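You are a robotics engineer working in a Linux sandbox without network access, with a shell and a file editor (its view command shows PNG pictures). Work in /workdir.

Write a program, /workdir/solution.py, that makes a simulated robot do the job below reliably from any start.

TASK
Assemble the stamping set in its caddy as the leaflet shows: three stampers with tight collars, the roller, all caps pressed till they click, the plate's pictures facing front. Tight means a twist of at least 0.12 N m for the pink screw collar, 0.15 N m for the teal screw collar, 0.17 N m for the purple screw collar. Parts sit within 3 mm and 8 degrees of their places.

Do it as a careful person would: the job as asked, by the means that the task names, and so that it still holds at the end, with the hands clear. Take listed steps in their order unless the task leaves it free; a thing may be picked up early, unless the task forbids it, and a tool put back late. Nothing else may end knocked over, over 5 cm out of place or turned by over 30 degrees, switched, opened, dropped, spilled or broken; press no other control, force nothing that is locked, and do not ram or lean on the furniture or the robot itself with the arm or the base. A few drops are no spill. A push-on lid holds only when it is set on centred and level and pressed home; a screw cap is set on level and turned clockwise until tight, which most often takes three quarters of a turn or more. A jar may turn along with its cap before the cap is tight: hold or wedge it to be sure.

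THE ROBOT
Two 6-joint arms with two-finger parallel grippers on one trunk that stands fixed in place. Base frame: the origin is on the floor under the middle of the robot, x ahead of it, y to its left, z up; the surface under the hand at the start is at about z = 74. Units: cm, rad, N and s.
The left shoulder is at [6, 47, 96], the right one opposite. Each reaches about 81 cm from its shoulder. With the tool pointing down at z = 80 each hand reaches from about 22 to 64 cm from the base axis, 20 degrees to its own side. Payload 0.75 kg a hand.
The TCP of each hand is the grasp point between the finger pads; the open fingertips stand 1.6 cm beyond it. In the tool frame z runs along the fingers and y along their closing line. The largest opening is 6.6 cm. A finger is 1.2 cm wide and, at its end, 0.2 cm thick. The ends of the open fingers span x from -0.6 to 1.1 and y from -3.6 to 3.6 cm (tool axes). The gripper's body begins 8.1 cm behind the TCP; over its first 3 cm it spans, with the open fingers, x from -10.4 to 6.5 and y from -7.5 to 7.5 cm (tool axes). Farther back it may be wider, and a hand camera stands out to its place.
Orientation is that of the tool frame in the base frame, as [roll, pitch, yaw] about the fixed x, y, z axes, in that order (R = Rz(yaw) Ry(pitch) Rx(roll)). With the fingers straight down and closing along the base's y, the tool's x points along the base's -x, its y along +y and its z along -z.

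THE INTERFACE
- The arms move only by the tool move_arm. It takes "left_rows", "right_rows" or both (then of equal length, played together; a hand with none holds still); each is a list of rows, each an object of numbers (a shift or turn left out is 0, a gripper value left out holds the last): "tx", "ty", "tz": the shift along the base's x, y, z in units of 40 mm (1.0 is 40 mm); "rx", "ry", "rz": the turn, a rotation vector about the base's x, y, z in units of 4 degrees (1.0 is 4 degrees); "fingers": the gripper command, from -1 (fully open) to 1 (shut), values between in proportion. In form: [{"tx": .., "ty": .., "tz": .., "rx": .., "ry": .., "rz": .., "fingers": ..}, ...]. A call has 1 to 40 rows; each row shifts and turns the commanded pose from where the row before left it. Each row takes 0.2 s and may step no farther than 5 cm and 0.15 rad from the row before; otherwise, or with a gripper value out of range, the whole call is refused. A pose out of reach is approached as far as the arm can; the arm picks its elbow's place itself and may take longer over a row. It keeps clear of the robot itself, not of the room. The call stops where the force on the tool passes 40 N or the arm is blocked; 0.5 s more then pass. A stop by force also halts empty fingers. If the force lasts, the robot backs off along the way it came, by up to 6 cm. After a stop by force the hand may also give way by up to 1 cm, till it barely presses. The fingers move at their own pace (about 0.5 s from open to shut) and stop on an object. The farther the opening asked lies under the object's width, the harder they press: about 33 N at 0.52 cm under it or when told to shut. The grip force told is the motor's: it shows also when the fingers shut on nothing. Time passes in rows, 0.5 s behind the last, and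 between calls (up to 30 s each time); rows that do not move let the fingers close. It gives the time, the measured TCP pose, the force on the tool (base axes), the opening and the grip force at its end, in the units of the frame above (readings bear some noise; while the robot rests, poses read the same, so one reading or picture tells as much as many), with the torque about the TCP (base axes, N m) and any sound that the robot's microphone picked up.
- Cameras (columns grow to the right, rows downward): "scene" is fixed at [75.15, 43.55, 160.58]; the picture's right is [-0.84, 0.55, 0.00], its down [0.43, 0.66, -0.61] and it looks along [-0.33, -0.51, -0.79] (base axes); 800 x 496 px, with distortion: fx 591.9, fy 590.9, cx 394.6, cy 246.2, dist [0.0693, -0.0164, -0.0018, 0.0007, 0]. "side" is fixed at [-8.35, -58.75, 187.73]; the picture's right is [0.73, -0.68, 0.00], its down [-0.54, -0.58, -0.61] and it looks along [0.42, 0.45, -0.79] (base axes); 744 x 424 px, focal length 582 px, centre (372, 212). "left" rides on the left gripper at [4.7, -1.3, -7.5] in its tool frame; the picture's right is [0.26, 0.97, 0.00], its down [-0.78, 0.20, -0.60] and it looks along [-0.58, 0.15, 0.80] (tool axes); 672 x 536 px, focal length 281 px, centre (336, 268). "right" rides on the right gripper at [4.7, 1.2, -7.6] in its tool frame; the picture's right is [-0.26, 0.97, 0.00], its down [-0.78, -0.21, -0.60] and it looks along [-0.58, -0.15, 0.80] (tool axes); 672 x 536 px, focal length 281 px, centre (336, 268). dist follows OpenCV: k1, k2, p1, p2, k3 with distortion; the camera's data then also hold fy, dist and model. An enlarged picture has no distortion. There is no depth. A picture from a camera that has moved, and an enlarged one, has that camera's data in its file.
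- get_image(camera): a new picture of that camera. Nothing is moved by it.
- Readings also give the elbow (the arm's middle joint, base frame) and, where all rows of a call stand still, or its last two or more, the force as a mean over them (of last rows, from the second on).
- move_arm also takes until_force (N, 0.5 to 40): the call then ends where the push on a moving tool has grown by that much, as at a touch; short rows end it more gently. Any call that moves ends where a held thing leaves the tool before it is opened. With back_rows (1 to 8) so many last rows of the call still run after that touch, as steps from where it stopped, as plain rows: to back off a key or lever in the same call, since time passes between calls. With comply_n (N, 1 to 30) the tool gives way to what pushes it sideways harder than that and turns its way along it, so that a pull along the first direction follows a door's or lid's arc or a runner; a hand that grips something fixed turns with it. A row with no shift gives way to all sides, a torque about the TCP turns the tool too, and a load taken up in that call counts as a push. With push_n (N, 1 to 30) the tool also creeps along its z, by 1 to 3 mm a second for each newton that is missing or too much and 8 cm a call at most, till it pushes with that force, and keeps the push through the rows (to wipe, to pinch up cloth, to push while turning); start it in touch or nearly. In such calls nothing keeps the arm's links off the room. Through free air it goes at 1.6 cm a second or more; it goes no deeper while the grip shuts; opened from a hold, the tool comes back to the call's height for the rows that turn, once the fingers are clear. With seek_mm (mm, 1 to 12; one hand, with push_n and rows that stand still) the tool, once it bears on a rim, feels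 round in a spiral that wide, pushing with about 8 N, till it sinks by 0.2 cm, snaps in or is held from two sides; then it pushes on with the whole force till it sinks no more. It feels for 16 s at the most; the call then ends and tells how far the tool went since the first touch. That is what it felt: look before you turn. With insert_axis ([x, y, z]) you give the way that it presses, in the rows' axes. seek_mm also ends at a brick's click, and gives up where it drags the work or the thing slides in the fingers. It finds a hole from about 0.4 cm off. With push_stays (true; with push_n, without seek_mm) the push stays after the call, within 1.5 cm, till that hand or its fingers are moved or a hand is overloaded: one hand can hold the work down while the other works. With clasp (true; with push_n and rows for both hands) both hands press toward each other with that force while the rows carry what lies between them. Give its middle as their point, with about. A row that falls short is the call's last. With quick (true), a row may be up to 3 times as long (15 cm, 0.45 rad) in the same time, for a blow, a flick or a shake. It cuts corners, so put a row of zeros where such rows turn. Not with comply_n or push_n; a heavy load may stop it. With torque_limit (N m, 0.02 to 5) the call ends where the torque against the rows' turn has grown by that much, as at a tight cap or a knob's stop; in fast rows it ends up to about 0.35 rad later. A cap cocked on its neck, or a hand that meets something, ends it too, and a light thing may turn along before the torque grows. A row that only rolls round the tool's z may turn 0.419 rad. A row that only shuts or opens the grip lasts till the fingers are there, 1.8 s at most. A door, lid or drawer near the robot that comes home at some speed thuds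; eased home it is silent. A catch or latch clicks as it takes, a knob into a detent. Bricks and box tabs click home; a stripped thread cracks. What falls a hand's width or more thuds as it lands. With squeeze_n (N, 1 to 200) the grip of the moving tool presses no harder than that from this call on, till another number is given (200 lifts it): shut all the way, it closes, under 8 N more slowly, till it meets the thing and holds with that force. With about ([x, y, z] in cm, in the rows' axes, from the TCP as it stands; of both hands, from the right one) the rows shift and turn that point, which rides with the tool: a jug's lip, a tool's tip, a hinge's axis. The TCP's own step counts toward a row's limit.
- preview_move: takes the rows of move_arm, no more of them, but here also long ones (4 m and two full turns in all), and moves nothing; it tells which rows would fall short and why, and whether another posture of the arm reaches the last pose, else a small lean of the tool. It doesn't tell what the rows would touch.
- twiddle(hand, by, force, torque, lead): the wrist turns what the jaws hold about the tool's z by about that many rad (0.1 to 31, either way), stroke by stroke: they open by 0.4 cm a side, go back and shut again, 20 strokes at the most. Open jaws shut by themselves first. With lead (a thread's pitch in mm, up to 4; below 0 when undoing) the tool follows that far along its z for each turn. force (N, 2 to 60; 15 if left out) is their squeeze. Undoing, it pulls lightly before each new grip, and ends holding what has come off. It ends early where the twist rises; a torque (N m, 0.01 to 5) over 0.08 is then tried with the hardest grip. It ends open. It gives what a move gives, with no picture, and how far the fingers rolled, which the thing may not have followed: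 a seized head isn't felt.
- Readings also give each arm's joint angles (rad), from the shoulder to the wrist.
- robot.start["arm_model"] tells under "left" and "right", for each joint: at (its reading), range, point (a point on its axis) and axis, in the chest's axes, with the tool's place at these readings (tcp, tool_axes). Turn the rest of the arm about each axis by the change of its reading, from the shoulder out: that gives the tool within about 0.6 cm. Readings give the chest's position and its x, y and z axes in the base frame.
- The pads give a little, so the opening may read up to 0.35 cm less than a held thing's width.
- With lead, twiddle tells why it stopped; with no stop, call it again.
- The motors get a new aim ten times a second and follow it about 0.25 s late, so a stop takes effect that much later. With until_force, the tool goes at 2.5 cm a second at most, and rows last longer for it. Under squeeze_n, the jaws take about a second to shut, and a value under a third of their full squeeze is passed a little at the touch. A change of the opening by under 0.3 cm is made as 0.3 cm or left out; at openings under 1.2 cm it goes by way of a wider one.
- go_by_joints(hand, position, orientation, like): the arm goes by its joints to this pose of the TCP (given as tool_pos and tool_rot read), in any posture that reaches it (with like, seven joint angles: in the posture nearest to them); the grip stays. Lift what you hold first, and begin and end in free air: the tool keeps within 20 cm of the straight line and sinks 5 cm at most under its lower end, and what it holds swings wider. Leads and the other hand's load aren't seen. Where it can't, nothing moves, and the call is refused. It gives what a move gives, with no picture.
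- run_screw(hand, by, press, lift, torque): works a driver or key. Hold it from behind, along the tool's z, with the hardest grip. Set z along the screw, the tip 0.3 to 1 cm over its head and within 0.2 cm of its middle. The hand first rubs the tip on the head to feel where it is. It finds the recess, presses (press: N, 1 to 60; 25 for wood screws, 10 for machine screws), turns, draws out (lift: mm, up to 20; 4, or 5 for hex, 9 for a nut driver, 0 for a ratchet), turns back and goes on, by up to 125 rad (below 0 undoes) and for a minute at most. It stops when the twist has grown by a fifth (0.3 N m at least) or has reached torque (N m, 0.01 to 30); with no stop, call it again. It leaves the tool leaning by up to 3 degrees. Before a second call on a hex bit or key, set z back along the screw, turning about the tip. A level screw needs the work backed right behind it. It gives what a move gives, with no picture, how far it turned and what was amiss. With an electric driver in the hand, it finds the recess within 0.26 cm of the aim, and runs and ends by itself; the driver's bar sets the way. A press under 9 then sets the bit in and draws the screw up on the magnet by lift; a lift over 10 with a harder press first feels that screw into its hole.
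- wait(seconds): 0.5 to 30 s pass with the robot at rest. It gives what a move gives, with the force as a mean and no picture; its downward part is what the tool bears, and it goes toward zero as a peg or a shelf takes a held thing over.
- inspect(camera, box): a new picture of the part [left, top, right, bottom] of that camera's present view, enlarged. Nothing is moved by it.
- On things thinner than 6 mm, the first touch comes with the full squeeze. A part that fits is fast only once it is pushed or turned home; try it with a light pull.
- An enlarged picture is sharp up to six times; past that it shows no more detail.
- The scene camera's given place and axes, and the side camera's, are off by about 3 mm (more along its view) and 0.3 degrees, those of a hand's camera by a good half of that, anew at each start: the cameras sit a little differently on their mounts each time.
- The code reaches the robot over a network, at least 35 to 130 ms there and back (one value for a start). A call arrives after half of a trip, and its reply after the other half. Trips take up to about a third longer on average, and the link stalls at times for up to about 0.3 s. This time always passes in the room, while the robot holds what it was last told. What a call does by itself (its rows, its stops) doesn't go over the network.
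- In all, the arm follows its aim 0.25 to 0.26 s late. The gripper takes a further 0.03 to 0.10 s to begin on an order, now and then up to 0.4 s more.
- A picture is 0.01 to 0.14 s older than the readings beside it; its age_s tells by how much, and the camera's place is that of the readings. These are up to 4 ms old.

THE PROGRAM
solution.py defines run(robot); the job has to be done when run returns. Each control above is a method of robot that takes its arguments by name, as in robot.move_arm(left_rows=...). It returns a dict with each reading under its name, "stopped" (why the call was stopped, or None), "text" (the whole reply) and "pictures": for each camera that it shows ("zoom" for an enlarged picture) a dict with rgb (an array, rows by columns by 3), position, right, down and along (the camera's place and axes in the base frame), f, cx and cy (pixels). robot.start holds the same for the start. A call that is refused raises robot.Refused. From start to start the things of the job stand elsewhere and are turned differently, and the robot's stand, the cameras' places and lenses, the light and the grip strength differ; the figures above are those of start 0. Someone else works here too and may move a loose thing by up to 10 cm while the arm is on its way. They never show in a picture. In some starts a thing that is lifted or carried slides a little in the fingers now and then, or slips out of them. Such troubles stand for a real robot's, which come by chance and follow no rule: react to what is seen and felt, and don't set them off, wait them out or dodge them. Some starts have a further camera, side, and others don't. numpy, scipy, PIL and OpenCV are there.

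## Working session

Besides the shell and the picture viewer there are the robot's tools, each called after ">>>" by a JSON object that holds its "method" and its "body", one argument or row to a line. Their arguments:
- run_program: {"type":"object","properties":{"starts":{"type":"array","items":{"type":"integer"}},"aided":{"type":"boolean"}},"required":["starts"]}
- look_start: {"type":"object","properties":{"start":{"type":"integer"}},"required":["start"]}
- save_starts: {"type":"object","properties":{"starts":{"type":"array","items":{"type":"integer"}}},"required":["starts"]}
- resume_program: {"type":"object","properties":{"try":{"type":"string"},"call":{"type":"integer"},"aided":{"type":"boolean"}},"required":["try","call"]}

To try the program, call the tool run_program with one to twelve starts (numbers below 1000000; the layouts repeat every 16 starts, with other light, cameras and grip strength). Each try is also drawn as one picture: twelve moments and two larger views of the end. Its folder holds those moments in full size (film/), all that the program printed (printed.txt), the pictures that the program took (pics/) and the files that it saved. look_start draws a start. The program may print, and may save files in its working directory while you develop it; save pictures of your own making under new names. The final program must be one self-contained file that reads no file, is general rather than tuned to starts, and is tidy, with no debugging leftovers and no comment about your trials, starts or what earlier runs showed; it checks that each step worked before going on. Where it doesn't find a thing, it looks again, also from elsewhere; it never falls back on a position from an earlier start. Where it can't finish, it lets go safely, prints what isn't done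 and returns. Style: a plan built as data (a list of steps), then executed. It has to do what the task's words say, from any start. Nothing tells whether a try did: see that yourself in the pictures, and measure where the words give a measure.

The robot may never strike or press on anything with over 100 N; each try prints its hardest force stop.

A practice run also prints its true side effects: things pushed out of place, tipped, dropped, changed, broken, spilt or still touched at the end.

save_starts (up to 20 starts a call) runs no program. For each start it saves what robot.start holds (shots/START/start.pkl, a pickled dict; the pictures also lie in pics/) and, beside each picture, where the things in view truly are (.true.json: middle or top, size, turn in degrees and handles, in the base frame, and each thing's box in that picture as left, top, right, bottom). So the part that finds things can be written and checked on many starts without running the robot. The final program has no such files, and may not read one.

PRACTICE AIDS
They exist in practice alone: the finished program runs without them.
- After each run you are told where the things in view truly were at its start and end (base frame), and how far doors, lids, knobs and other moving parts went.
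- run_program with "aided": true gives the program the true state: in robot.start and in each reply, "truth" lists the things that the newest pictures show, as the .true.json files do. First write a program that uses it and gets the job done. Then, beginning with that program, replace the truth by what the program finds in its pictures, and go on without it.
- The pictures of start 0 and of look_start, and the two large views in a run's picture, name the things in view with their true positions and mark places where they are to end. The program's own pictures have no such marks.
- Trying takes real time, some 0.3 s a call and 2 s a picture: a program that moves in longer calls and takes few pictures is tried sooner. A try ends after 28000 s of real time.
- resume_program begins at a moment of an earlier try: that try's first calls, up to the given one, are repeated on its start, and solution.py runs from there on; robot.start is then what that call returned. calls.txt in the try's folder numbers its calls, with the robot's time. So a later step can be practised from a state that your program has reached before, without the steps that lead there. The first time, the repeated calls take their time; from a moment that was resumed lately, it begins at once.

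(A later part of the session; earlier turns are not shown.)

>>> {"method": "run_program", "body": {
  "starts": [1006,1007,149,160,163,164,166,171,172,177,178,185],
  "aided": true
}}

```text
start 1006: the program ran to its end; ended at 2000 s after 1330 calls; force stops 0; side effects: none; picture: runs/052_start1006/film.png
truly, at the start (base frame, cm): pink stamper barrel middle [50.5, 21.3, 77.4], turned -94.0 degrees; small jelly head middle [33.9, 18.4, 76.0], turned -98.0 degrees; teal stamper barrel middle [58.2, -20.1, 77.4], turned -36.0 degrees; medium jelly head middle [46.1, 17.4, 76.0], turned 75.0 degrees; purple stamper barrel middle [30.1, 13.7, 77.4], turned -8.0 degrees; large jelly head middle [44.1, 23.1, 76.0], turned 37.0 degrees; roller handle middle [54.0, -34.5, 80.6], turned -90.0 degrees; refill roll middle [46.7, -34.2, 77.2], turned -90.0 degrees; winter picture plate middle [32.4, -16.5, 77.8], turned -90.0 degrees; pink screw collar middle [54.0, -26.0, 75.6], turned -90.0 degrees; pink dust cap middle [32.3, -34.5, 75.8], turned -90.0 degrees; teal screw collar middle [39.5, -34.5, 75.6], turned -90.0 degrees; teal dust cap middle [30.5, -4.2, 75.8], turned -42.0 degrees; purple screw collar middle [39.5, -26.2, 75.6], turned -90.0 degrees; purple dust cap middle [32.7, 5.0, 75.8], turned -90.0 degrees; yellow end cap middle [46.7, -26.2, 75.4], turned -90.0 degrees
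truly, at the end (base frame, cm): pink stamper barrel middle [46.5, 3.3, 78.2], turned 87.0 degrees; teal stamper barrel middle [46.5, -3.1, 78.2], turned 88.0 degrees; purple stamper barrel middle [46.5, -10.3, 78.2], turned -92.0 degrees; roller handle middle [46.4, -17.3, 81.0], turned -163.0 degrees; refill roll middle [46.5, -17.3, 83.5], turned 94.0 degrees; winter picture plate middle [52.1, -6.6, 78.6], turned -90.0 degrees; pink screw collar middle [46.5, 3.3, 80.8], turned -60.0 degrees; pink dust cap middle [46.5, 3.3, 82.1], turned -113.0 degrees; teal screw collar middle [46.5, -3.1, 80.8], turned -14.0 degrees; teal dust cap middle [46.5, -3.1, 82.1], turned -144.0 degrees; purple screw collar middle [46.5, -10.3, 80.8], turned -81.0 degrees; purple dust cap middle [46.5, -10.3, 82.1], turned 102.0 degrees; yellow end cap middle [46.4, -17.3, 86.6], turned 158.0 degrees; grey parts board middle [43.5, -7.0, 75.3], turned -90.0 degrees
done 24 of 24 calls 1330 real 1323 []

start 1007: the program ran to its end; ended at 2127 s after 1369 calls; force stops 0; side effects: none; picture: runs/052_start1007/film.png
truly, at the start (base frame, cm): pink stamper barrel middle [52.4, 13.3, 77.4], turned -50.0 degrees; small jelly head middle [39.8, 4.0, 76.0], turned -9.0 degrees; teal stamper barrel middle [68.2, 22.1, 76.6], turned -85.0 degrees; medium jelly head middle [35.0, 26.9, 75.3], turned -177.0 degrees; purple stamper barrel middle [33.4, 17.6, 77.4], turned -167.0 degrees; large jelly head middle [46.6, 16.9, 76.0], turned 149.0 degrees; roller handle middle [59.8, -27.8, 79.8], turned -90.0 degrees; refill roll middle [46.7, -34.2, 77.2], turned -90.0 degrees; winter picture plate middle [32.4, -16.5, 77.8], turned -90.0 degrees; pink screw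 collar middle [54.3, -27.7, 75.6], turned 96.0 degrees; pink dust cap middle [32.3, -34.5, 75.8], turned -90.0 degrees; teal screw collar middle [39.5, -34.5, 75.6], turned -90.0 degrees; teal dust cap middle [31.2, -0.6, 75.8], turned -10.0 degrees; purple screw collar middle [38.5, -25.9, 75.6], turned 117.0 degrees; purple dust cap middle [32.7, 5.0, 75.8], turned -90.0 degrees; yellow end cap middle [46.7, -26.2, 75.4], turned -90.0 degrees
truly, at the end (base frame, cm): pink stamper barrel middle [46.4, 3.3, 78.2], turned -94.0 degrees; teal stamper barrel middle [46.4, -3.1, 78.2], turned -91.0 degrees; purple stamper barrel middle [46.3, -10.3, 78.2], turned -92.0 degrees; roller handle middle [46.2, -17.3, 81.0], turned -160.0 degrees; refill roll middle [46.2, -17.3, 83.5], turned 157.0 degrees; winter picture plate middle [51.8, -6.5, 78.6], turned -91.0 degrees; pink screw collar middle [46.4, 3.3, 80.8], turned 170.0 degrees; pink dust cap middle [46.4, 3.3, 82.1], turned -166.0 degrees; teal screw collar middle [46.4, -3.1, 80.8], turned 37.0 degrees; teal dust cap middle [46.4, -3.1, 82.1], turned 30.0 degrees; purple screw collar middle [46.3, -10.3, 80.8], turned -84.0 degrees; purple dust cap middle [46.3, -10.3, 82.1], turned 163.0 degrees; yellow end cap middle [46.2, -17.3, 86.6], turned 156.0 degrees; grey parts board middle [43.5, -7.0, 75.3], turned -90.0 degrees
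done 24 of 24 calls 1369 real 1483 []

start 149: the program ran to its end; ended at 2151 s after 1413 calls; force stops 0; side effects: none; picture: runs/052_start149/film.png
truly, at the start (base frame, cm): pink stamper barrel middle [56.5, 14.0, 75.2], turned 112.0 degrees; small jelly head middle [38.9, 16.7, 76.0], turned -84.0 degrees; teal stamper barrel middle [56.2, 0.3, 75.6], turned 90.0 degrees; medium jelly head middle [34.5, 22.9, 76.0], turned 22.0 degrees; purple stamper barrel middle [41.0, 28.8, 77.4], turned -13.0 degrees; large jelly head middle [27.8, 19.2, 76.0], turned -146.0 degrees; roller handle middle [59.4, -32.4, 75.9], turned 111.0 degrees; refill roll middle [43.6, -28.8, 77.2], turned 38.0 degrees; winter picture plate middle [27.4, -11.5, 77.8], turned -90.0 degrees; pink screw collar middle [49.6, -23.0, 75.6], turned -40.0 degrees; pink dust cap middle [27.3, -29.5, 75.8], turned -90.0 degrees; teal screw collar middle [35.4, -29.9, 75.6], turned 141.0 degrees; teal dust cap middle [27.9, -4.6, 75.8], turned -24.0 degrees; purple screw collar middle [34.5, -21.2, 75.6], turned -90.0 degrees; purple dust cap middle [29.1, 4.4, 75.8], turned 59.0 degrees; yellow end cap middle [41.7, -21.2, 75.4], turned -90.0 degrees
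truly, at the end (base frame, cm): pink stamper barrel middle [41.8, 8.2, 78.2], turned 89.0 degrees; teal stamper barrel middle [41.7, 1.8, 78.2], turned 29.0 degrees; purple stamper barrel middle [41.7, -5.3, 78.2], turned -151.0 degrees; roller handle middle [41.6, -12.3, 81.0], turned 145.0 degrees; refill roll middle [41.6, -12.3, 83.5], turned -124.0 degrees; winter picture plate middle [47.3, -1.6, 78.6], turned -90.0 degrees; pink screw collar middle [41.8, 8.2, 80.8], turned 58.0 degrees; pink dust cap middle [41.8, 8.2, 82.1], turned -145.0 degrees; teal screw collar middle [41.7, 1.8, 80.8], turned -114.0 degrees; teal dust cap middle [41.7, 1.8, 82.1], turned -31.0 degrees; purple screw collar middle [41.7, -5.3, 80.8], turned -6.0 degrees; purple dust cap middle [41.7, -5.3, 82.1], turned -51.0 degrees; yellow end cap middle [41.6, -12.3, 86.6], turned 39.0 degrees; grey parts board middle [38.5, -2.0, 75.3], turned -90.0 degrees
put the pink jelly: the pink jelly is not where it was
done 24 of 24 calls 1413 real 1556 ['5#326 the pink jelly is not where it was']

start 160: the program ran to its end; ended at 2374 s after 1567 calls; force stops 2, the hardest at 42 N; side effects: none; picture: runs/052_start160/film.png
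truly, at the start (base frame, cm): pink stamper barrel middle [60.6, 13.7, 77.4], turned 76.0 degrees; small jelly head middle [37.6, 31.9, 74.9], turned 161.0 degrees; teal stamper barrel middle [65.4, 3.9, 76.6], turned -69.0 degrees; medium jelly head middle [35.2, 5.4, 76.0], turned -17.0 degrees; purple stamper barrel middle [36.9, 21.2, 77.4], turned 19.0 degrees; large jelly head middle [44.8, 18.8, 76.0], turned -59.0 degrees; roller handle middle [64.6, -21.8, 79.8], turned 109.0 degrees; refill roll middle [51.7, -29.2, 77.2], turned -90.0 degrees; winter picture plate middle [37.4, -11.5, 77.8], turned -90.0 degrees; pink screw collar middle [59.0, -21.0, 75.6], turned -90.0 degrees; pink dust cap middle [37.3, -29.5, 75.8], turned -90.0 degrees; teal screw collar middle [44.5, -29.5, 75.6], turned -90.0 degrees; teal dust cap middle [37.0, -1.5, 75.8], turned -145.0 degrees; purple screw collar middle [44.5, -21.2, 75.6], turned -90.0 degrees; purple dust cap middle [36.3, 11.6, 75.8], turned -37.0 degrees; yellow end cap middle [51.7, -21.2, 75.4], turned -90.0 degrees
truly, at the end (base frame, cm): pink stamper barrel middle [51.7, 8.2, 78.2], turned 27.0 degrees; teal stamper barrel middle [51.6, 1.8, 78.2], turned -32.0 degrees; purple stamper barrel middle [51.6, -5.4, 78.2], turned 89.0 degrees; roller handle middle [51.5, -12.4, 81.0], turned 86.0 degrees; refill roll middle [51.5, -12.3, 83.5], turned -57.0 degrees; winter picture plate middle [57.2, -1.6, 78.6], turned -90.0 degrees; pink screw collar middle [51.7, 8.2, 80.8], turned -65.0 degrees; pink dust cap middle [51.7, 8.2, 82.1], turned -146.0 degrees; teal screw collar middle [51.6, 1.8, 80.8], turned -21.0 degrees; teal dust cap middle [51.6, 1.8, 82.1], turned -64.0 degrees; purple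 screw collar middle [51.6, -5.4, 80.8], turned 45.0 degrees; purple dust cap middle [51.6, -5.4, 82.3], turned -113.0 degrees; yellow end cap middle [51.5, -12.4, 86.6], turned 173.0 degrees
put the pink jelly: stopped in row 7 (left hand): the force on the tool passed its limit at 41 N (the readings are from after the stop); the commanded pose is now the measured one
done 24 of 24 calls 1567 real 1639 ['5#420 stopped in row 7 (left hand): the force on the tool passed its limit a']

start 163: the program ran to its end; ended at 2802 s after 1853 calls; force stops 0; side effects: none; picture: runs/052_start163/film.png
truly, at the start (base frame, cm): pink stamper barrel middle [62.1, 22.0, 77.4], turned -79.0 degrees; small jelly head middle [47.8, 10.1, 76.0], turned 8.0 degrees; teal stamper barrel middle [55.6, 24.1, 77.4], turned 148.0 degrees; medium jelly head middle [44.3, 5.3, 76.0], turned 128.0 degrees; purple stamper barrel middle [35.5, 20.4, 77.4], turned 30.0 degrees; large jelly head middle [35.3, 13.6, 76.0], turned -4.0 degrees; roller handle middle [67.0, -34.7, 79.8], turned 60.0 degrees; refill roll middle [51.9, -33.0, 77.2], turned 138.0 degrees; winter picture plate middle [37.4, -16.5, 77.8], turned -90.0 degrees; pink screw collar middle [59.0, -26.0, 75.6], turned -90.0 degrees; pink dust cap middle [37.5, -32.7, 75.8], turned -93.0 degrees; teal screw collar middle [44.5, -34.5, 75.6], turned -90.0 degrees; teal dust cap middle [37.0, -1.2, 75.8], turned 89.0 degrees; purple screw collar middle [44.5, -26.2, 75.6], turned -90.0 degrees; purple dust cap middle [37.7, 5.0, 75.8], turned -90.0 degrees; yellow end cap middle [51.7, -26.2, 75.4], turned -90.0 degrees
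truly, at the end (base frame, cm): pink stamper barrel middle [51.6, 3.3, 78.2], turned -152.0 degrees; teal stamper barrel middle [51.6, -3.1, 78.2], turned 148.0 degrees; purple stamper barrel middle [51.5, -10.3, 78.2], turned -30.0 degrees; roller handle middle [51.5, -17.3, 81.0], turned 87.0 degrees; refill roll middle [51.5, -17.2, 83.5], turned 108.0 degrees; winter picture plate middle [57.2, -6.5, 78.6], turned -90.0 degrees; pink screw collar middle [51.6, 3.3, 80.8], turned -28.0 degrees; pink dust cap middle [51.6, 3.3, 82.1], turned 58.0 degrees; teal screw collar middle [51.6, -3.1, 80.8], turned 3.0 degrees; teal dust cap middle [51.6, -3.1, 82.1], turned 58.0 degrees; purple screw collar middle [51.5, -10.3, 80.8], turned -95.0 degrees; purple dust cap middle [51.5, -10.3, 82.1], turned 165.0 degrees; yellow end cap middle [51.5, -17.3, 86.7], turned 142.0 degrees
put the purple barrel: the purple barrel does not sit right
put the teal barrel: the teal barrel does not sit right
put the plate: the plate does not go in
done 24 of 24 calls 1853 real 1910 ['0#123 the purple barrel does not sit right', '1#189 the teal barrel does not sit right', '22#1746 the plate does not go in']

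start 164: the program ran to its end; ended at 2726 s after 1749 calls; force stops 0; side effects: none; picture: runs/052_start164/film.png
truly, at the start (base frame, cm): pink stamper barrel middle [57.8, 14.1, 77.4], turned 91.0 degrees; small jelly head middle [53.3, 21.9, 76.0], turned -150.0 degrees; teal stamper barrel middle [63.1, -9.4, 77.4], turned 105.0 degrees; medium jelly head middle [47.3, 23.3, 76.0], turned 104.0 degrees; purple stamper barrel middle [36.2, 28.4, 77.4], turned 137.0 degrees; large jelly head middle [36.0, 21.0, 76.0], turned -167.0 degrees; roller handle middle [71.6, -29.0, 79.8], turned -120.0 degrees; refill roll middle [53.0, -31.1, 77.2], turned 72.0 degrees; winter picture plate middle [37.4, -11.5, 77.8], turned -90.0 degrees; pink screw collar middle [59.2, -19.7, 75.6], turned 77.0 degrees; pink dust cap middle [37.3, -29.5, 75.8], turned -90.0 degrees; teal screw collar middle [44.5, -29.5, 75.6], turned -90.0 degrees; teal dust cap middle [37.3, 1.0, 75.8], turned -90.0 degrees; purple screw collar middle [46.1, -20.7, 75.6], turned -94.0 degrees; purple dust cap middle [37.7, 10.0, 75.8], turned -90.0 degrees; yellow end cap middle [51.7, -21.2, 75.4], turned -90.0 degrees
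truly, at the end (base frame, cm): pink stamper barrel middle [51.7, 8.3, 78.2], turned 27.0 degrees; teal stamper barrel middle [51.6, 1.9, 78.2], turned 89.0 degrees; purple stamper barrel middle [51.6, -5.2, 78.2], turned 30.0 degrees; roller handle middle [51.6, -12.3, 81.0], turned -139.0 degrees; refill roll middle [51.6, -12.2, 83.5], turned 116.0 degrees; winter picture plate middle [57.3, -1.5, 78.6], turned -90.0 degrees; pink screw collar middle [51.7, 8.3, 80.8], turned 91.0 degrees; pink dust cap middle [51.7, 8.3, 82.1], turned 32.0 degrees; teal screw collar middle [51.6, 1.9, 80.8], turned 45.0 degrees; teal dust cap middle [51.7, 1.9, 82.3], turned 174.0 degrees; purple screw collar middle [51.6, -5.2, 80.8], turned -13.0 degrees; purple dust cap middle [51.6, -5.2, 82.3], turned -104.0 degrees; yellow end cap middle [51.6, -12.3, 86.6], turned 163.0 degrees
put the purple barrel: the purple barrel does not sit right
put the plate: the plate does not go in
done 24 of 24 calls 1749 real 1752 ['0#214 the purple barrel does not sit right', '22#1636 the plate does not go in']

start 166: the program ran to its end; ended at 2086 s after 1382 calls; force stops 0; side effects: none; picture: runs/052_start166/film.png
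truly, at the start (base frame, cm): pink stamper barrel middle [65.0, 12.3, 76.6], turned 11.0 degrees; small jelly head middle [40.4, 18.3, 76.0], turned 147.0 degrees; teal stamper barrel middle [68.5, 22.0, 75.6], turned 79.0 degrees; medium jelly head middle [42.4, 29.2, 76.0], turned -47.0 degrees; purple stamper barrel middle [51.7, 25.2, 77.4], turned -99.0 degrees; large jelly head middle [49.9, 18.3, 76.0], turned -124.0 degrees; roller handle middle [70.5, -31.9, 75.9], turned -110.0 degrees; refill roll middle [51.7, -29.2, 77.2], turned -90.0 degrees; winter picture plate middle [37.4, -11.5, 77.8], turned -90.0 degrees; pink screw collar middle [59.0, -21.0, 75.6], turned -90.0 degrees; pink dust cap middle [37.3, -29.5, 75.8], turned -90.0 degrees; teal screw collar middle [44.5, -29.5, 75.6], turned -90.0 degrees; teal dust cap middle [37.3, 1.0, 75.8], turned -90.0 degrees; purple screw collar middle [45.1, -19.3, 75.6], turned 13.0 degrees; purple dust cap middle [37.3, 8.8, 75.8], turned -160.0 degrees; yellow end cap middle [51.7, -21.2, 75.4], turned -90.0 degrees
truly, at the end (base frame, cm): pink stamper barrel middle [51.6, 8.4, 78.2], turned -32.0 degrees; teal stamper barrel middle [51.5, 2.0, 78.2], turned 88.0 degrees; purple stamper barrel middle [51.5, -5.2, 78.2], turned -92.0 degrees; roller handle middle [51.5, -12.2, 81.0], turned -72.0 degrees; refill roll middle [51.5, -12.1, 83.5], turned 170.0 degrees; winter picture plate middle [57.1, -1.4, 78.6], turned -90.0 degrees; pink screw collar middle [51.6, 8.4, 80.8], turned -27.0 degrees; pink dust cap middle [51.6, 8.4, 82.1], turned -151.0 degrees; teal screw collar middle [51.5, 2.0, 80.8], turned -18.0 degrees; teal dust cap middle [51.5, 2.0, 82.1], turned -30.0 degrees; purple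 screw collar middle [51.5, -5.2, 80.8], turned 116.0 degrees; purple dust cap middle [51.5, -5.2, 82.1], turned 124.0 degrees; yellow end cap middle [51.5, -12.2, 86.6], turned 171.0 degrees; wrist cushion middle [50.9, 65.3, 75.9], turned -88.0 degrees; walnut bridge middle [58.6, 71.0, 75.6], turned -89.0 degrees
done 24 of 24 calls 1382 real 1444 []

start 171: the program ran to its end; ended at 2321 s after 1517 calls; force stops 0; side effects: none; picture: runs/052_start171/film.png
truly, at the start (base frame, cm): pink stamper barrel middle [67.7, 21.7, 75.2], turned 94.0 degrees; small jelly head middle [41.4, 15.2, 76.0], turned -146.0 degrees; teal stamper barrel middle [68.3, 15.7, 75.6], turned -89.0 degrees; medium jelly head middle [38.6, 26.6, 76.0], turned 89.0 degrees; purple stamper barrel middle [46.9, 26.7, 77.4], turned 105.0 degrees; large jelly head middle [51.9, 18.9, 76.0], turned -11.0 degrees; roller handle middle [36.4, -19.6, 80.6], turned -10.0 degrees; refill roll middle [51.7, -29.2, 77.2], turned -90.0 degrees; winter picture plate middle [37.4, -11.5, 77.8], turned -90.0 degrees; pink screw collar middle [59.0, -21.0, 75.6], turned -90.0 degrees; pink dust cap middle [37.3, -29.5, 75.8], turned -90.0 degrees; teal screw collar middle [44.5, -29.5, 75.6], turned -90.0 degrees; teal dust cap middle [37.3, 1.0, 75.8], turned -90.0 degrees; purple screw collar middle [46.1, -21.1, 75.6], turned -3.0 degrees; purple dust cap middle [37.7, 10.0, 75.8], turned -90.0 degrees; yellow end cap middle [51.7, -21.2, 75.4], turned -90.0 degrees
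truly, at the end (base frame, cm): pink stamper barrel middle [51.6, 8.3, 78.2], turned 87.0 degrees; teal stamper barrel middle [51.6, 1.9, 78.2], turned -91.0 degrees; purple stamper barrel middle [51.5, -5.3, 78.2], turned 29.0 degrees; roller handle middle [51.4, -12.3, 81.0], turned -33.0 degrees; refill roll middle [51.4, -12.2, 83.5], turned 103.0 degrees; winter picture plate middle [57.3, -1.5, 78.6], turned -91.0 degrees; pink screw collar middle [51.6, 8.3, 80.8], turned -28.0 degrees; pink dust cap middle [51.6, 8.3, 82.1], turned -147.0 degrees; teal screw collar middle [51.6, 1.9, 80.8], turned -128.0 degrees; teal dust cap middle [51.6, 1.9, 82.1], turned -21.0 degrees; purple screw collar middle [51.5, -5.3, 80.8], turned -116.0 degrees; purple dust cap middle [51.5, -5.3, 82.1], turned -108.0 degrees; yellow end cap middle [51.4, -12.3, 86.6], turned 155.0 degrees
done 24 of 24 calls 1517 real 1607 []

start 172: the program ran to its end; ended at 2373 s after 1542 calls; force stops 0; side effects: none; picture: runs/052_start172/film.png
truly, at the start (base frame, cm): pink stamper barrel middle [65.3, 19.3, 76.6], turned 155.0 degrees; small jelly head middle [45.5, 11.3, 76.0], turned -48.0 degrees; teal stamper barrel middle [66.3, 3.5, 75.6], turned 100.0 degrees; medium jelly head middle [34.7, 23.2, 76.0], turned 101.0 degrees; purple stamper barrel middle [43.0, 18.9, 77.4], turned -127.0 degrees; large jelly head middle [51.1, 24.1, 76.0], turned 99.0 degrees; roller handle middle [66.8, -33.5, 79.8], turned -13.0 degrees; refill roll middle [51.7, -29.2, 77.2], turned -90.0 degrees; winter picture plate middle [37.4, -11.5, 77.8], turned -90.0 degrees; pink screw collar middle [59.0, -21.0, 75.6], turned -90.0 degrees; pink dust cap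 middle [37.3, -29.5, 75.8], turned -90.0 degrees; teal screw collar middle [44.5, -29.5, 75.6], turned -90.0 degrees; teal dust cap middle [35.6, -1.2, 75.8], turned -42.0 degrees; purple screw collar middle [44.5, -21.2, 75.6], turned -90.0 degrees; purple dust cap middle [37.7, 10.0, 75.8], turned -90.0 degrees; yellow end cap middle [51.7, -21.2, 75.4], turned -90.0 degrees
truly, at the end (base frame, cm): pink stamper barrel middle [51.6, 8.3, 78.2], turned 149.0 degrees; teal stamper barrel middle [51.6, 1.9, 78.2], turned 30.0 degrees; purple stamper barrel middle [51.6, -5.3, 78.2], turned 90.0 degrees; roller handle middle [51.5, -12.3, 81.0], turned 20.0 degrees; refill roll middle [51.5, -12.2, 83.5], turned 97.0 degrees; winter picture plate middle [57.0, -1.5, 78.6], turned -90.0 degrees; pink screw collar middle [51.6, 8.3, 80.8], turned -87.0 degrees; pink dust cap middle [51.6, 8.3, 82.1], turned -175.0 degrees; teal screw collar middle [51.6, 1.9, 80.8], turned 30.0 degrees; teal dust cap middle [51.6, 1.9, 82.1], turned -111.0 degrees; purple screw collar middle [51.6, -5.3, 80.8], turned 18.0 degrees; purple dust cap middle [51.6, -5.3, 82.1], turned -110.0 degrees; yellow end cap middle [51.5, -12.3, 86.6], turned 97.0 degrees
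put the pink cap: the pink cap does not sit right
put the end cap: the fingers are 0.0 cm apart and do not hold the part
done 24 of 24 calls 1542 real 1562 ['16#1189 the pink cap does not sit right', '20#1364 the fingers are 0.0 cm apart and do not hold the part']

start 177: the program ran to its end; ended at 2138 s after 1425 calls; force stops 0; side effects: none; picture: runs/052_start177/film.png
truly, at the start (base frame, cm): pink stamper barrel middle [57.1, 6.2, 77.4], turned 66.0 degrees; small jelly head middle [42.3, 31.3, 74.9], turned -90.0 degrees; teal stamper barrel middle [57.4, 29.4, 77.4], turned -80.0 degrees; medium jelly head middle [34.9, 28.2, 76.0], turned 126.0 degrees; purple stamper barrel middle [32.3, 16.6, 77.4], turned -25.0 degrees; large jelly head middle [45.7, 22.1, 76.0], turned -113.0 degrees; roller handle middle [60.4, -21.8, 79.8], turned 87.0 degrees; refill roll middle [46.9, -31.3, 77.2], turned -90.0 degrees; winter picture plate middle [32.4, -11.5, 77.8], turned -90.0 degrees; pink screw collar middle [54.0, -21.0, 75.6], turned -90.0 degrees; pink dust cap middle [32.3, -29.5, 75.8], turned -90.0 degrees; teal screw collar middle [39.5, -29.5, 75.6], turned -90.0 degrees; teal dust cap middle [31.1, -0.9, 75.8], turned -142.0 degrees; purple screw collar middle [39.5, -21.2, 75.6], turned -90.0 degrees; purple dust cap middle [31.9, 8.2, 75.8], turned 38.0 degrees; yellow end cap middle [46.7, -21.2, 75.4], turned -90.0 degrees
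truly, at the end (base frame, cm): pink stamper barrel middle [46.6, 8.3, 78.2], turned 89.0 degrees; teal stamper barrel middle [46.6, 1.9, 78.2], turned -151.0 degrees; purple stamper barrel middle [46.5, -5.3, 78.2], turned -151.0 degrees; roller handle middle [46.5, -12.3, 81.0], turned -13.0 degrees; refill roll middle [46.5, -12.3, 83.5], turned 36.0 degrees; winter picture plate middle [52.1, -1.5, 78.6], turned -90.0 degrees; pink screw collar middle [46.6, 8.3, 80.8], turned -61.0 degrees; pink dust cap middle [46.6, 8.3, 82.1], turned -128.0 degrees; teal screw collar middle [46.6, 1.9, 80.8], turned -19.0 degrees; teal dust cap middle [46.6, 1.9, 82.1], turned -160.0 degrees; purple screw collar middle [46.5, -5.3, 80.8], turned -19.0 degrees; purple dust cap middle [46.5, -5.3, 82.1], turned -34.0 degrees; yellow end cap middle [46.5, -12.3, 86.6], turned 122.0 degrees
done 24 of 24 calls 1425 real 1486 []

start 178: the program ran to its end; ended at 2137 s after 1409 calls; force stops 0; side effects: none; picture: runs/052_start178/film.png
truly, at the start (base frame, cm): pink stamper barrel middle [60.4, 4.2, 76.6], turned 133.0 degrees; small jelly head middle [31.3, 9.1, 76.0], turned -54.0 degrees; teal stamper barrel middle [61.8, -2.7, 75.6], turned 75.0 degrees; medium jelly head middle [34.3, 23.0, 76.0], turned -4.0 degrees; purple stamper barrel middle [44.0, 12.5, 77.4], turned 120.0 degrees; large jelly head middle [36.9, 11.3, 76.0], turned -120.0 degrees; roller handle middle [59.7, -36.6, 79.8], turned 111.0 degrees; refill roll middle [48.4, -35.0, 77.2], turned -157.0 degrees; winter picture plate middle [32.4, -16.5, 77.8], turned -90.0 degrees; pink screw collar middle [54.5, -24.4, 75.6], turned 23.0 degrees; pink dust cap middle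 [32.3, -34.5, 75.8], turned -90.0 degrees; teal screw collar middle [39.5, -34.5, 75.6], turned -90.0 degrees; teal dust cap middle [33.8, -6.5, 75.8], turned -76.0 degrees; purple screw collar middle [39.5, -26.2, 75.6], turned -90.0 degrees; purple dust cap middle [34.4, 2.3, 75.8], turned 52.0 degrees; yellow end cap middle [46.7, -26.2, 75.4], turned -90.0 degrees
truly, at the end (base frame, cm): pink stamper barrel middle [46.6, 3.3, 78.2], turned 147.0 degrees; teal stamper barrel middle [46.6, -3.1, 78.2], turned 90.0 degrees; purple stamper barrel middle [46.5, -10.3, 78.2], turned 148.0 degrees; roller handle middle [46.5, -17.3, 81.0], turned 138.0 degrees; refill roll middle [46.5, -17.3, 83.5], turned -173.0 degrees; winter picture plate middle [52.1, -6.5, 78.6], turned -90.0 degrees; pink screw collar middle [46.6, 3.3, 80.8], turned -39.0 degrees; pink dust cap middle [46.6, 3.3, 82.1], turned -110.0 degrees; teal screw collar middle [46.6, -3.1, 80.8], turned 164.0 degrees; teal dust cap middle [46.6, -3.1, 82.1], turned -21.0 degrees; purple screw collar middle [46.5, -10.3, 80.8], turned 55.0 degrees; purple dust cap middle [46.5, -10.3, 82.1], turned -61.0 degrees; yellow end cap middle [46.5, -17.3, 86.7], turned -59.0 degrees; grey parts board middle [43.5, -7.0, 75.3], turned -90.0 degrees
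done 24 of 24 calls 1409 real 1555 []

start 185: the program ran to its end; ended at 1869 s after 1288 calls; force stops 0; side effects: none; picture: runs/052_start185/film.png
truly, at the start (base frame, cm): pink stamper barrel middle [51.1, 17.3, 77.4], turned 67.0 degrees; small jelly head middle [30.0, -10.6, 76.0], turned -83.0 degrees; teal stamper barrel middle [62.3, 24.3, 76.6], turned -156.0 degrees; medium jelly head middle [28.1, 28.1, 75.2], turned 107.0 degrees; purple stamper barrel middle [37.7, 26.6, 77.0], turned 172.0 degrees; large jelly head middle [45.9, 17.8, 76.0], turned -168.0 degrees; roller handle middle [55.3, -45.0, 75.9], turned 171.0 degrees; refill roll middle [46.7, -34.2, 77.2], turned -90.0 degrees; winter picture plate middle [32.4, -16.5, 77.8], turned -90.0 degrees; pink screw collar middle [54.0, -26.0, 75.6], turned -90.0 degrees; pink dust cap middle [32.3, -34.5, 75.8], turned -90.0 degrees; teal screw collar middle [39.5, -34.5, 75.6], turned -90.0 degrees; teal dust cap middle [32.6, -5.0, 75.8], turned -176.0 degrees; purple screw collar middle [38.4, -24.2, 75.6], turned 102.0 degrees; purple dust cap middle [32.7, 5.0, 75.8], turned -90.0 degrees; yellow end cap middle [48.3, -24.7, 75.4], turned -52.0 degrees
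truly, at the end (base frame, cm): pink stamper barrel middle [46.6, 3.3, 78.2], turned 28.0 degrees; teal stamper barrel middle [46.5, -3.1, 78.2], turned -153.0 degrees; purple stamper barrel middle [46.4, -10.3, 78.2], turned 28.0 degrees; roller handle middle [46.2, -17.3, 81.0], turned 152.0 degrees; refill roll middle [46.2, -17.3, 83.5], turned 102.0 degrees; winter picture plate middle [51.9, -6.5, 78.6], turned -91.0 degrees; pink screw collar middle [46.6, 3.3, 80.8], turned -148.0 degrees; pink dust cap middle [46.6, 3.3, 82.1], turned 20.0 degrees; teal screw collar middle [46.5, -3.1, 80.8], turned 4.0 degrees; teal dust cap middle [46.5, -3.1, 82.1], turned 161.0 degrees; purple screw collar middle [46.4, -10.3, 80.8], turned -60.0 degrees; purple dust cap middle [46.4, -10.3, 82.1], turned 168.0 degrees; yellow end cap middle [46.2, -17.3, 86.6], turned -174.0 degrees; grey parts board middle [43.5, -7.0, 75.3], turned -90.0 degrees
done 24 of 24 calls 1288 real 1266 []
```

```bash
cd /workdir/runs; for s in 160 164 163 178; do echo == $s; grep -E "STEP (1[2-7]|2[01])|snap|INS .* cap|pushed" 052_start$s/log.txt | cut -c1-110; done
```

```text
== 160
STEP 12 put purple cap #1084 t1681
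  #1120 INS purple cap seat 0.02 F [4. 6. 6.] | 9 d7,-1 | 12 d4,-4
   #1122 move_arm    heard: snap
STEP 13 press purple cap #1125 t1743
  #1146 pushed [51.2  -5.13 83.25] right
STEP 14 put teal cap #1148 t1775
  #1198 INS teal cap seat 0.33 F [ 1. -1.  3.] | 21 d23,-0 | 43 d13,-15
  #1217 INS teal cap seat 0.32 F [-5.  6.  6.] | 0 d6,2 | 42 d5,-6
STEP 15 press teal cap #1222 t1885
   #1232 move_arm    heard: snap
  #1235 pushed [51.22  2.07 83.25] left
STEP 16 put pink cap #1237 t1903
  #1279 INS pink cap seat 0.07 F [2. 3. 4.] | -15 d-7,3 | 17 d6,6
STEP 17 press pink cap #1284 t1972
   #1302 move_arm    heard: snap
  #1305 pushed [51.24  8.47 83.25] left
STEP 20 put end cap #1405 t2154
  #1458 INS end cap seat 0.02 F [2. 2. 3.] | 12 d1,6
STEP 21 press end cap #1463 t2244
   #1473 move_arm    heard: snap
  #1476 pushed [ 51.18 -12.13  87.4 ] right
== 164
STEP 12 put purple cap #1102 t1770
  #1147 INS purple cap seat 0.06 F [0. 1. 5.] | -8 d-10,5 | 16 d7,5
STEP 13 press purple cap #1152 t1847
   #1161 move_arm    heard: snap
  #1168 pushed [50.84 -5.2  83.25] right
STEP 14 put teal cap #1170 t1873
  #1204 INS teal cap seat 0.00 F [ 2. -1.  6.] | -5 d-1,1 | 10 d10,-3
STEP 15 press teal cap #1209 t1931
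   #1218 move_arm    heard: snap
  #1225 pushed [50.86  2.   83.25] left
STEP 16 put pink cap #1227 t1956
  #1278 INS pink cap seat 0.03 F [-6. -7.  4.] | -25 d-9,-2 | 13 d10,13
STEP 17 press pink cap #1283 t2050
   #1297 move_arm    heard: snap
  #1300 pushed [50.87  8.4  83.25] left
STEP 20 put end cap #1387 t2203
  #1431 INS end cap seat 0.05 F [2. 0. 5.] | 15 d1,-4
STEP 21 press end cap #1436 t2276
   #1449 move_arm    heard: snap
  #1452 pushed [ 50.83 -12.2   87.4 ] right
== 163
STEP 12 put purple cap #1083 t1661
   #1130 move_arm    heard: snap
  #1130 INS purple cap seat -0.05 F [4. 4. 9.] | -1 d6,6 | 5 d15,-0
STEP 13 press purple cap #1135 t1739
  #1155 pushed [ 50.98 -10.45  83.25] right
STEP 14 put teal cap #1157 t1768
  #1231 INS teal cap seat 0.10 F [1. 0. 7.] | -24 d-6,3 | 20 d14,13
STEP 15 press teal cap #1236 t1898
   #1250 move_arm    heard: snap
  #1253 pushed [51.02 -3.25 83.25] right
STEP 16 put pink cap #1255 t1924
  #1291 INS pink cap seat 0.35 F [-2. -3.  6.] | 2 d-3,7 | 45 d8,12
  #1310 INS pink cap seat 0.06 F [-5. -6.  5.] | 14 d1,-2 | 16 d-1,-1
STEP 17 press pink cap #1315 t2013
   #1328 move_arm    heard: snap
  #1331 pushed [51.05  3.15 83.25] left
STEP 20 put end cap #1430 t2179
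  #1465 INS end cap seat -0.09 F [4. 3. 6.] | 1 d12,-2
   #1467 move_arm    heard: snap
STEP 21 press end cap #1470 t2241
  #1487 pushed [ 50.94 -17.45  87.4 ] right
== 178
STEP 12 put purple cap #963 t1519
  #1008 INS purple cap seat 0.05 F [2. 3. 6.] | -7 d-11,-1 | 15 d6,6
STEP 13 press purple cap #1013 t1594
   #1023 move_arm    heard: snap
  #1026 pushed [ 46.68 -10.34  83.25] right
STEP 14 put teal cap #1028 t1612
  #1074 INS teal cap seat 0.27 F [3. 5. 7.] | -2 d-14,15 | 37 d21,5
STEP 15 press teal cap #1079 t1684
   #1093 move_arm    heard: snap
  #1096 pushed [46.67 -3.14 83.25] right
STEP 16 put pink cap #1098 t1710
  #1141 INS pink cap seat 0.03 F [-1. -2.  6.] | -4 d-6,-10 | 13 d-0,4
STEP 17 press pink cap #1146 t1784
   #1160 move_arm    heard: snap
  #1163 pushed [46.65  3.26 83.25] left
STEP 20 put end cap #1261 t1949
  #1294 INS end cap seat -0.03 F [2. 2. 5.] | 7 d1,2
   #1296 move_arm    heard: snap
STEP 21 press end cap #1299 t2004
  #1316 pushed [ 46.7  -17.34  87.4 ] right
```

```bash
cd /workdir/runs; for d in 052_start*; do echo == $d; sed -n '/STEP 22/,$p' $d/log.txt | grep -E "INS|wedged|pushed|TROUBLE|place |grasp" | cut -c1-135 | awk '/place /{ if($0==last) next; p=substr($0,1,34); if(p==lp) next; lp=p; print p; next} {print}' ; done
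```

```text
== 052_start1006
  grasp right tilt 15 az 92 camz 0.3 q [0.68 0.33 2.09 0.44 0.63 2.05] h5.2  rise 2.6 5 0.3s
  grasp right tilt 15 az 98 camz 0.3 q [0.66 0.35 2.06 0.46 0.66 2.02] h5.2  rise 2.6 5 0.1s
  place seat right tilt 15 az 91 c
  #1282 INS plate seat 0.01 F [-7. -5.  3.] | -4 d-6,-7 | 5 d-7,10 | 11 d-9,-1
  #1311 wedged s0.98 [-0.03 -0.1  -0.01] [ 1. -1.]  err [ 0.07 -0.01 -0.01] tilt 1/0
== 052_start1007
  grasp right tilt 15 az 91 camz 0.3 q [0.77 0.32 2.1  0.32 0.51 2.05] h5.2  rise 2.6 5 0.1s
  grasp right tilt 15 az 97 camz 0.3 q [0.75 0.33 2.07 0.35 0.55 2.01] h5.2  rise 2.6 5 0.1s
  place seat right tilt 16 az 90 c
  #1255 INS plate seat 1.15 F [-8. -6.  7.] | 18 d-5,10 | 55 d4,20
  place seat right tilt 16 az 89 c
  #1292 INS plate seat 1.23 F [-3. -3.  7.] | 21 d-4,21 | 63 d18,22
  place seat right tilt 15 az 89 c
  #1321 INS plate seat 0.13 F [2. 1. 5.] | 8 d8,-12 | -21 d12,-9 | 23 d1,2
  #1350 wedged s0.98 [-0.13  0.04  0.02] [-0. -4.]  err [ 0.01 -0.04  0.02] tilt 4/3
== 052_start149
  grasp left tilt 30 az -91 camz 0.5 q [-1.12  0.75  1.37 -0.46  0.57 -2.43] h5.2  rise 2.6 5 0.1s
  grasp left tilt 29 az -96 camz 0.5 q [-1.1   0.77  1.33 -0.48  0.63 -2.43] h5.2  rise 2.6 5 0.2s
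  place seat left tilt 29 az -90 c
  #1363 INS plate seat 0.35 F [-7.  9.  6.] | -9 d5,20 | 15 d-1,-25 | 45 d22,-13
  #1394 wedged s0.99 [ 0.1  -0.05  0.01] [-0. -0.]  err [-0.    0.06  0.01] tilt 0/0
== 052_start160
  grasp left tilt 45 az -91 camz 0.7 q [-0.92  0.86  1.29 -1.01  0.52 -1.72] h5.2  rise 2.6 5 0.1s
  grasp left tilt 46 az -94 camz 0.7 q [-0.9   0.88  1.26 -1.02  0.57 -1.75] h5.2  rise 2.6 5 0.1s
  place seat left tilt 45 az -83 c
  #1517 INS plate seat 0.28 F [-17.  11.   6.] | 38 d12,-3 | 32 d5,-13 | 38 d17,-5
  #1548 wedged s0.99 [ 0.06 -0.02  0.04] [ 0. -1.]  err [0.06 0.07 0.04] tilt 1/0
== 052_start163
  grasp right tilt 37 az 91 camz 0.6 q [0.49 0.43 2.09 1.18 0.6  1.03] h5.2  rise 2.6 5 0.1s
  grasp right tilt 38 az 93 camz 0.6 q [0.47 0.45 2.07 1.17 0.64 1.05] h5.2  rise 2.6 5 0.1s
  place seat right tilt 38 az 89 c
  #1535 INS plate seat 1.11 F [-11.  -5.   7.] | 2 d-6,-7 | 51 d-7,34
  place seat right tilt 40 az 88 c
  #1554 INS plate seat 1.26 F [-8. -3.  5.] | 30 d-2,6 | 66 d-5,24
  place seat right tilt 40 az 89 c
  #1573 INS plate seat 1.11 F [-10.  -5.   8.] | 24 d9,6 | 51 d10,21
  #1610 INS plate seat 1.33 F [-10.  -5.   9.] | 20 d1,18 | 73 d14,34
  place seat right tilt 41 az 89 c
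  #1647 INS plate seat 1.50 F [-15.  -6.   8.] | 36 d16,12 | 90 d19,51
  place seat right tilt 42 az 89 c
  #1664 INS plate seat 1.39 F [ 1. -0.  8.] | 16 d-10,10 | 79 d0,35
  place seat right tilt 41 az 89 c
  #1683 INS plate seat 1.12 F [2. 0. 6.] | 21 d-6,2 | 52 d17,14
  place seat right tilt 40 az 88 c
  #1696 INS plate seat 1.15 F [-3. -2.  8.] | 30 d22,8 | 55 d-2,33
  place rest [ 36.74 -16.4   74.79
  #1725 INS plate rest 0.84 F [-13. -13.  21.] | 1 d-16,11 | 33 d11,5 | 94 d38,-2
  #1746 INS plate rest 0.07 F [ 0. -3.  9.] | -11 d-9,1 | -1 d-5,11 | 17 d1,6
 TROUBLE #1746 the plate does not go in
  grasp right tilt 39 az 95 camz 0.6 q [0.46 0.46 2.05 1.16 0.68 1.06] h5.2  rise 2.6 5 0.1s
  grasp right tilt 37 az 93 camz 0.6 q [0.48 0.44 2.07 1.14 0.63 1.08] h5.2  rise 2.6 5 0.1s
  place seat right tilt 37 az 89 c
  #1805 INS plate seat 0.93 F [-7. -5. 11.] | 25 d5,12 | 35 d-4,11 | 103 d5,4
  #1834 wedged s0.97 [-0.02  0.09 -0.02] [-0. -0.]  err [-0.01  0.07 -0.02] tilt 0/0
== 052_start164
  grasp left tilt 46 az -92 camz 0.7 q [-0.88  0.85  1.32 -1.14  0.55 -1.58] h5.2  rise 2.6 5 0.1s
  grasp left tilt 44 az -94 camz 0.7 q [-0.89  0.87  1.25 -1.01  0.6  -1.72] h5.2  rise 2.6 5 0.1s
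  place seat left tilt 43 az -84 c
  place rest [ 36.59 -11.6   74.89
  #1493 INS plate rest 0.33 F [-2.  5.  7.] | -19 d-11,8 | -12 d-4,15 | 43 d25,-10
  #1511 INS plate rest 0.34 F [-3.  5.  5.] | -13 d-10,5 | -9 d-6,-1 | 44 d14,-9
  #1529 INS plate rest 0.37 F [-7. 10.  7.] | 6 d14,-5 | 18 d-2,-27 | 47 d10,-29
  #1552 INS plate rest 0.34 F [0. 1. 5.] | 5 d-8,-7 | -7 d-11,5 | 44 d6,-15
  #1566 INS plate rest 0.32 F [-2.  4.  7.] | -15 d-1,12 | 1 d-1,6 | 42 d18,-3
  #1583 INS plate rest 1.51 F [-2.  4.  9.] | 14 d9,14 | 86 d33,-21
  #1597 INS plate rest 0.31 F [-1.  3.  4.] | -24 d-5,11 | 2 d2,-2 | 41 d10,-22
  #1633 INS plate rest 0.31 F [-3.  6.  8.] | -3 d3,2 | 11 d-8,-2 | 41 d6,-1
 TROUBLE #1636 the plate does not go in
  grasp left tilt 41 az -103 camz 0.6 q [-0.85  0.92  1.09 -0.88  0.81 -1.94] h5.2  rise 2.6 5 0.1s
  grasp left tilt 46 az -100 camz 0.7 q [-0.85  0.91  1.19 -1.09  0.69 -1.73] h5.2  rise 2.6 5 0.1s
  place seat left tilt 46 az -84 c
  #1699 INS plate seat 0.32 F [-8.  6.  4.] | 37 d34,7 | 17 d5,-4 | 42 d14,-8
  #1730 wedged s0.97 [0.07 0.03 0.01] [-1. -0.]  err [-0.03  0.02  0.01] tilt 1/0
== 052_start166
  grasp right tilt 30 az 93 camz 0.5 q [0.59 0.46 1.96 0.93 0.59 1.54] h5.2  rise 2.6 5 0.1s
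  grasp right tilt 30 az 96 camz 0.5 q [0.58 0.47 1.92 0.89 0.63 1.57] h5.2  rise 2.6 5 0.2s
  place seat right tilt 29 az 80 c
  #1332 INS plate seat -0.25 F [-3. -2.  2.] | -15 d-9,-10 | -23 d-13,6 | -15 d3,0
  #1363 wedged s0.98 [-0.09  0.06 -0.01] [-0. -1.]  err [ 0.01 -0.04 -0.01] tilt 1/0
== 052_start171
  grasp right tilt 30 az 92 camz 0.5 q [0.6  0.46 1.96 0.9  0.58 1.49] h5.2  rise 2.6 5 0.1s
  grasp right tilt 31 az 99 camz 0.5 q [0.57 0.49 1.89 0.87 0.68 1.54] h5.2  rise 2.6 5 0.1s
  place seat right tilt 29 az 81 c
  #1467 INS plate seat -0.34 F [-6. -3.  2.] | -0 d-8,-2 | -13 d-11,2 | -24 d4,0
  #1498 wedged s0.96 [ 0.05 -0.    0.03] [0. 3.]  err [-0.05  0.02  0.03] tilt 3/4
== 052_start172
  grasp left tilt 45 az -91 camz 0.7 q [-0.93  0.88  1.26 -0.95  0.55 -1.81] h5.2  rise 2.6 5 0.1s
  grasp left tilt 45 az -94 camz 0.7 q [-0.91  0.9   1.21 -0.93  0.61 -1.87] h5.2  rise 2.6 5 0.1s
  place seat left tilt 45 az -81 c
  #1492 INS plate seat -0.17 F [-11.   8.   2.] | -13 d-5,10 | 32 d-4,-20 | -7 d9,-6
  #1523 wedged s0.98 [-0.25 -0.02  0.06] [ 0. -4.]  err [-0.06 -0.01  0.06] tilt 4/4
== 052_start177
  grasp left tilt 38 az -93 camz 0.6 q [-1.01  0.81  1.34 -0.74  0.55 -2.06] h5.2  rise 2.6 5 0.1s
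  grasp left tilt 39 az -94 camz 0.6 q [-1.    0.81  1.33 -0.79  0.56 -2.04] h5.2  rise 2.6 5 0.2s
  place seat left tilt 36 az -89 c
  #1355 INS plate seat 1.11 F [-7.  4.  6.] | 7 d-0,10 | 51 d1,-14
  #1375 INS plate seat 0.01 F [-0.  2.  4.] | 16 d2,6 | 12 d-16,-28 | 11 d8,-4
  #1406 wedged s0.78 [-0.07 -0.09  0.11] [ 0. -1.]  err [ 0.03 -0.09  0.11] tilt 1/0
== 052_start178
  grasp right tilt 15 az 92 camz 0.3 q [0.74 0.33 2.09 0.3  0.6  2.06] h5.2  rise 2.6 5 0.1s
  grasp right tilt 17 az 107 camz 0.3 q [0.69 0.36 2.04 0.37 0.69 1.98] h5.2  rise 2.6 5 0.1s
  place seat right tilt 15 az 91 c
  #1361 INS plate seat 0.05 F [-10.  -7.   5.] | 17 d-8,17 | 4 d-4,-9 | 15 d-4,-1
  #1390 wedged s0.98 [-0.06 -0.02 -0.04] [-0. -1.]  err [ 0.04 -0.01 -0.04] tilt 1/0
== 052_start185
  grasp right tilt 15 az 90 camz 0.3 q [0.74 0.34 2.07 0.35 0.59 2.04] h5.2  rise 2.6 5 0.1s
  grasp right tilt 12 az 92 camz 0.2 q [0.75 0.35 2.02 0.26 0.65 2.13] h5.2  rise 2.6 5 0.1s
  place seat right tilt 16 az 89 c
  #1240 INS plate seat 0.86 F [ 4.  2. 14.] | 26 d4,9 | 38 d16,6 | 96 d46,-2
  #1269 wedged s0.99 [-0.07 -0.02  0.03] [ 0. -3.]  err [ 0.05 -0.07  0.03] tilt 3/1
```

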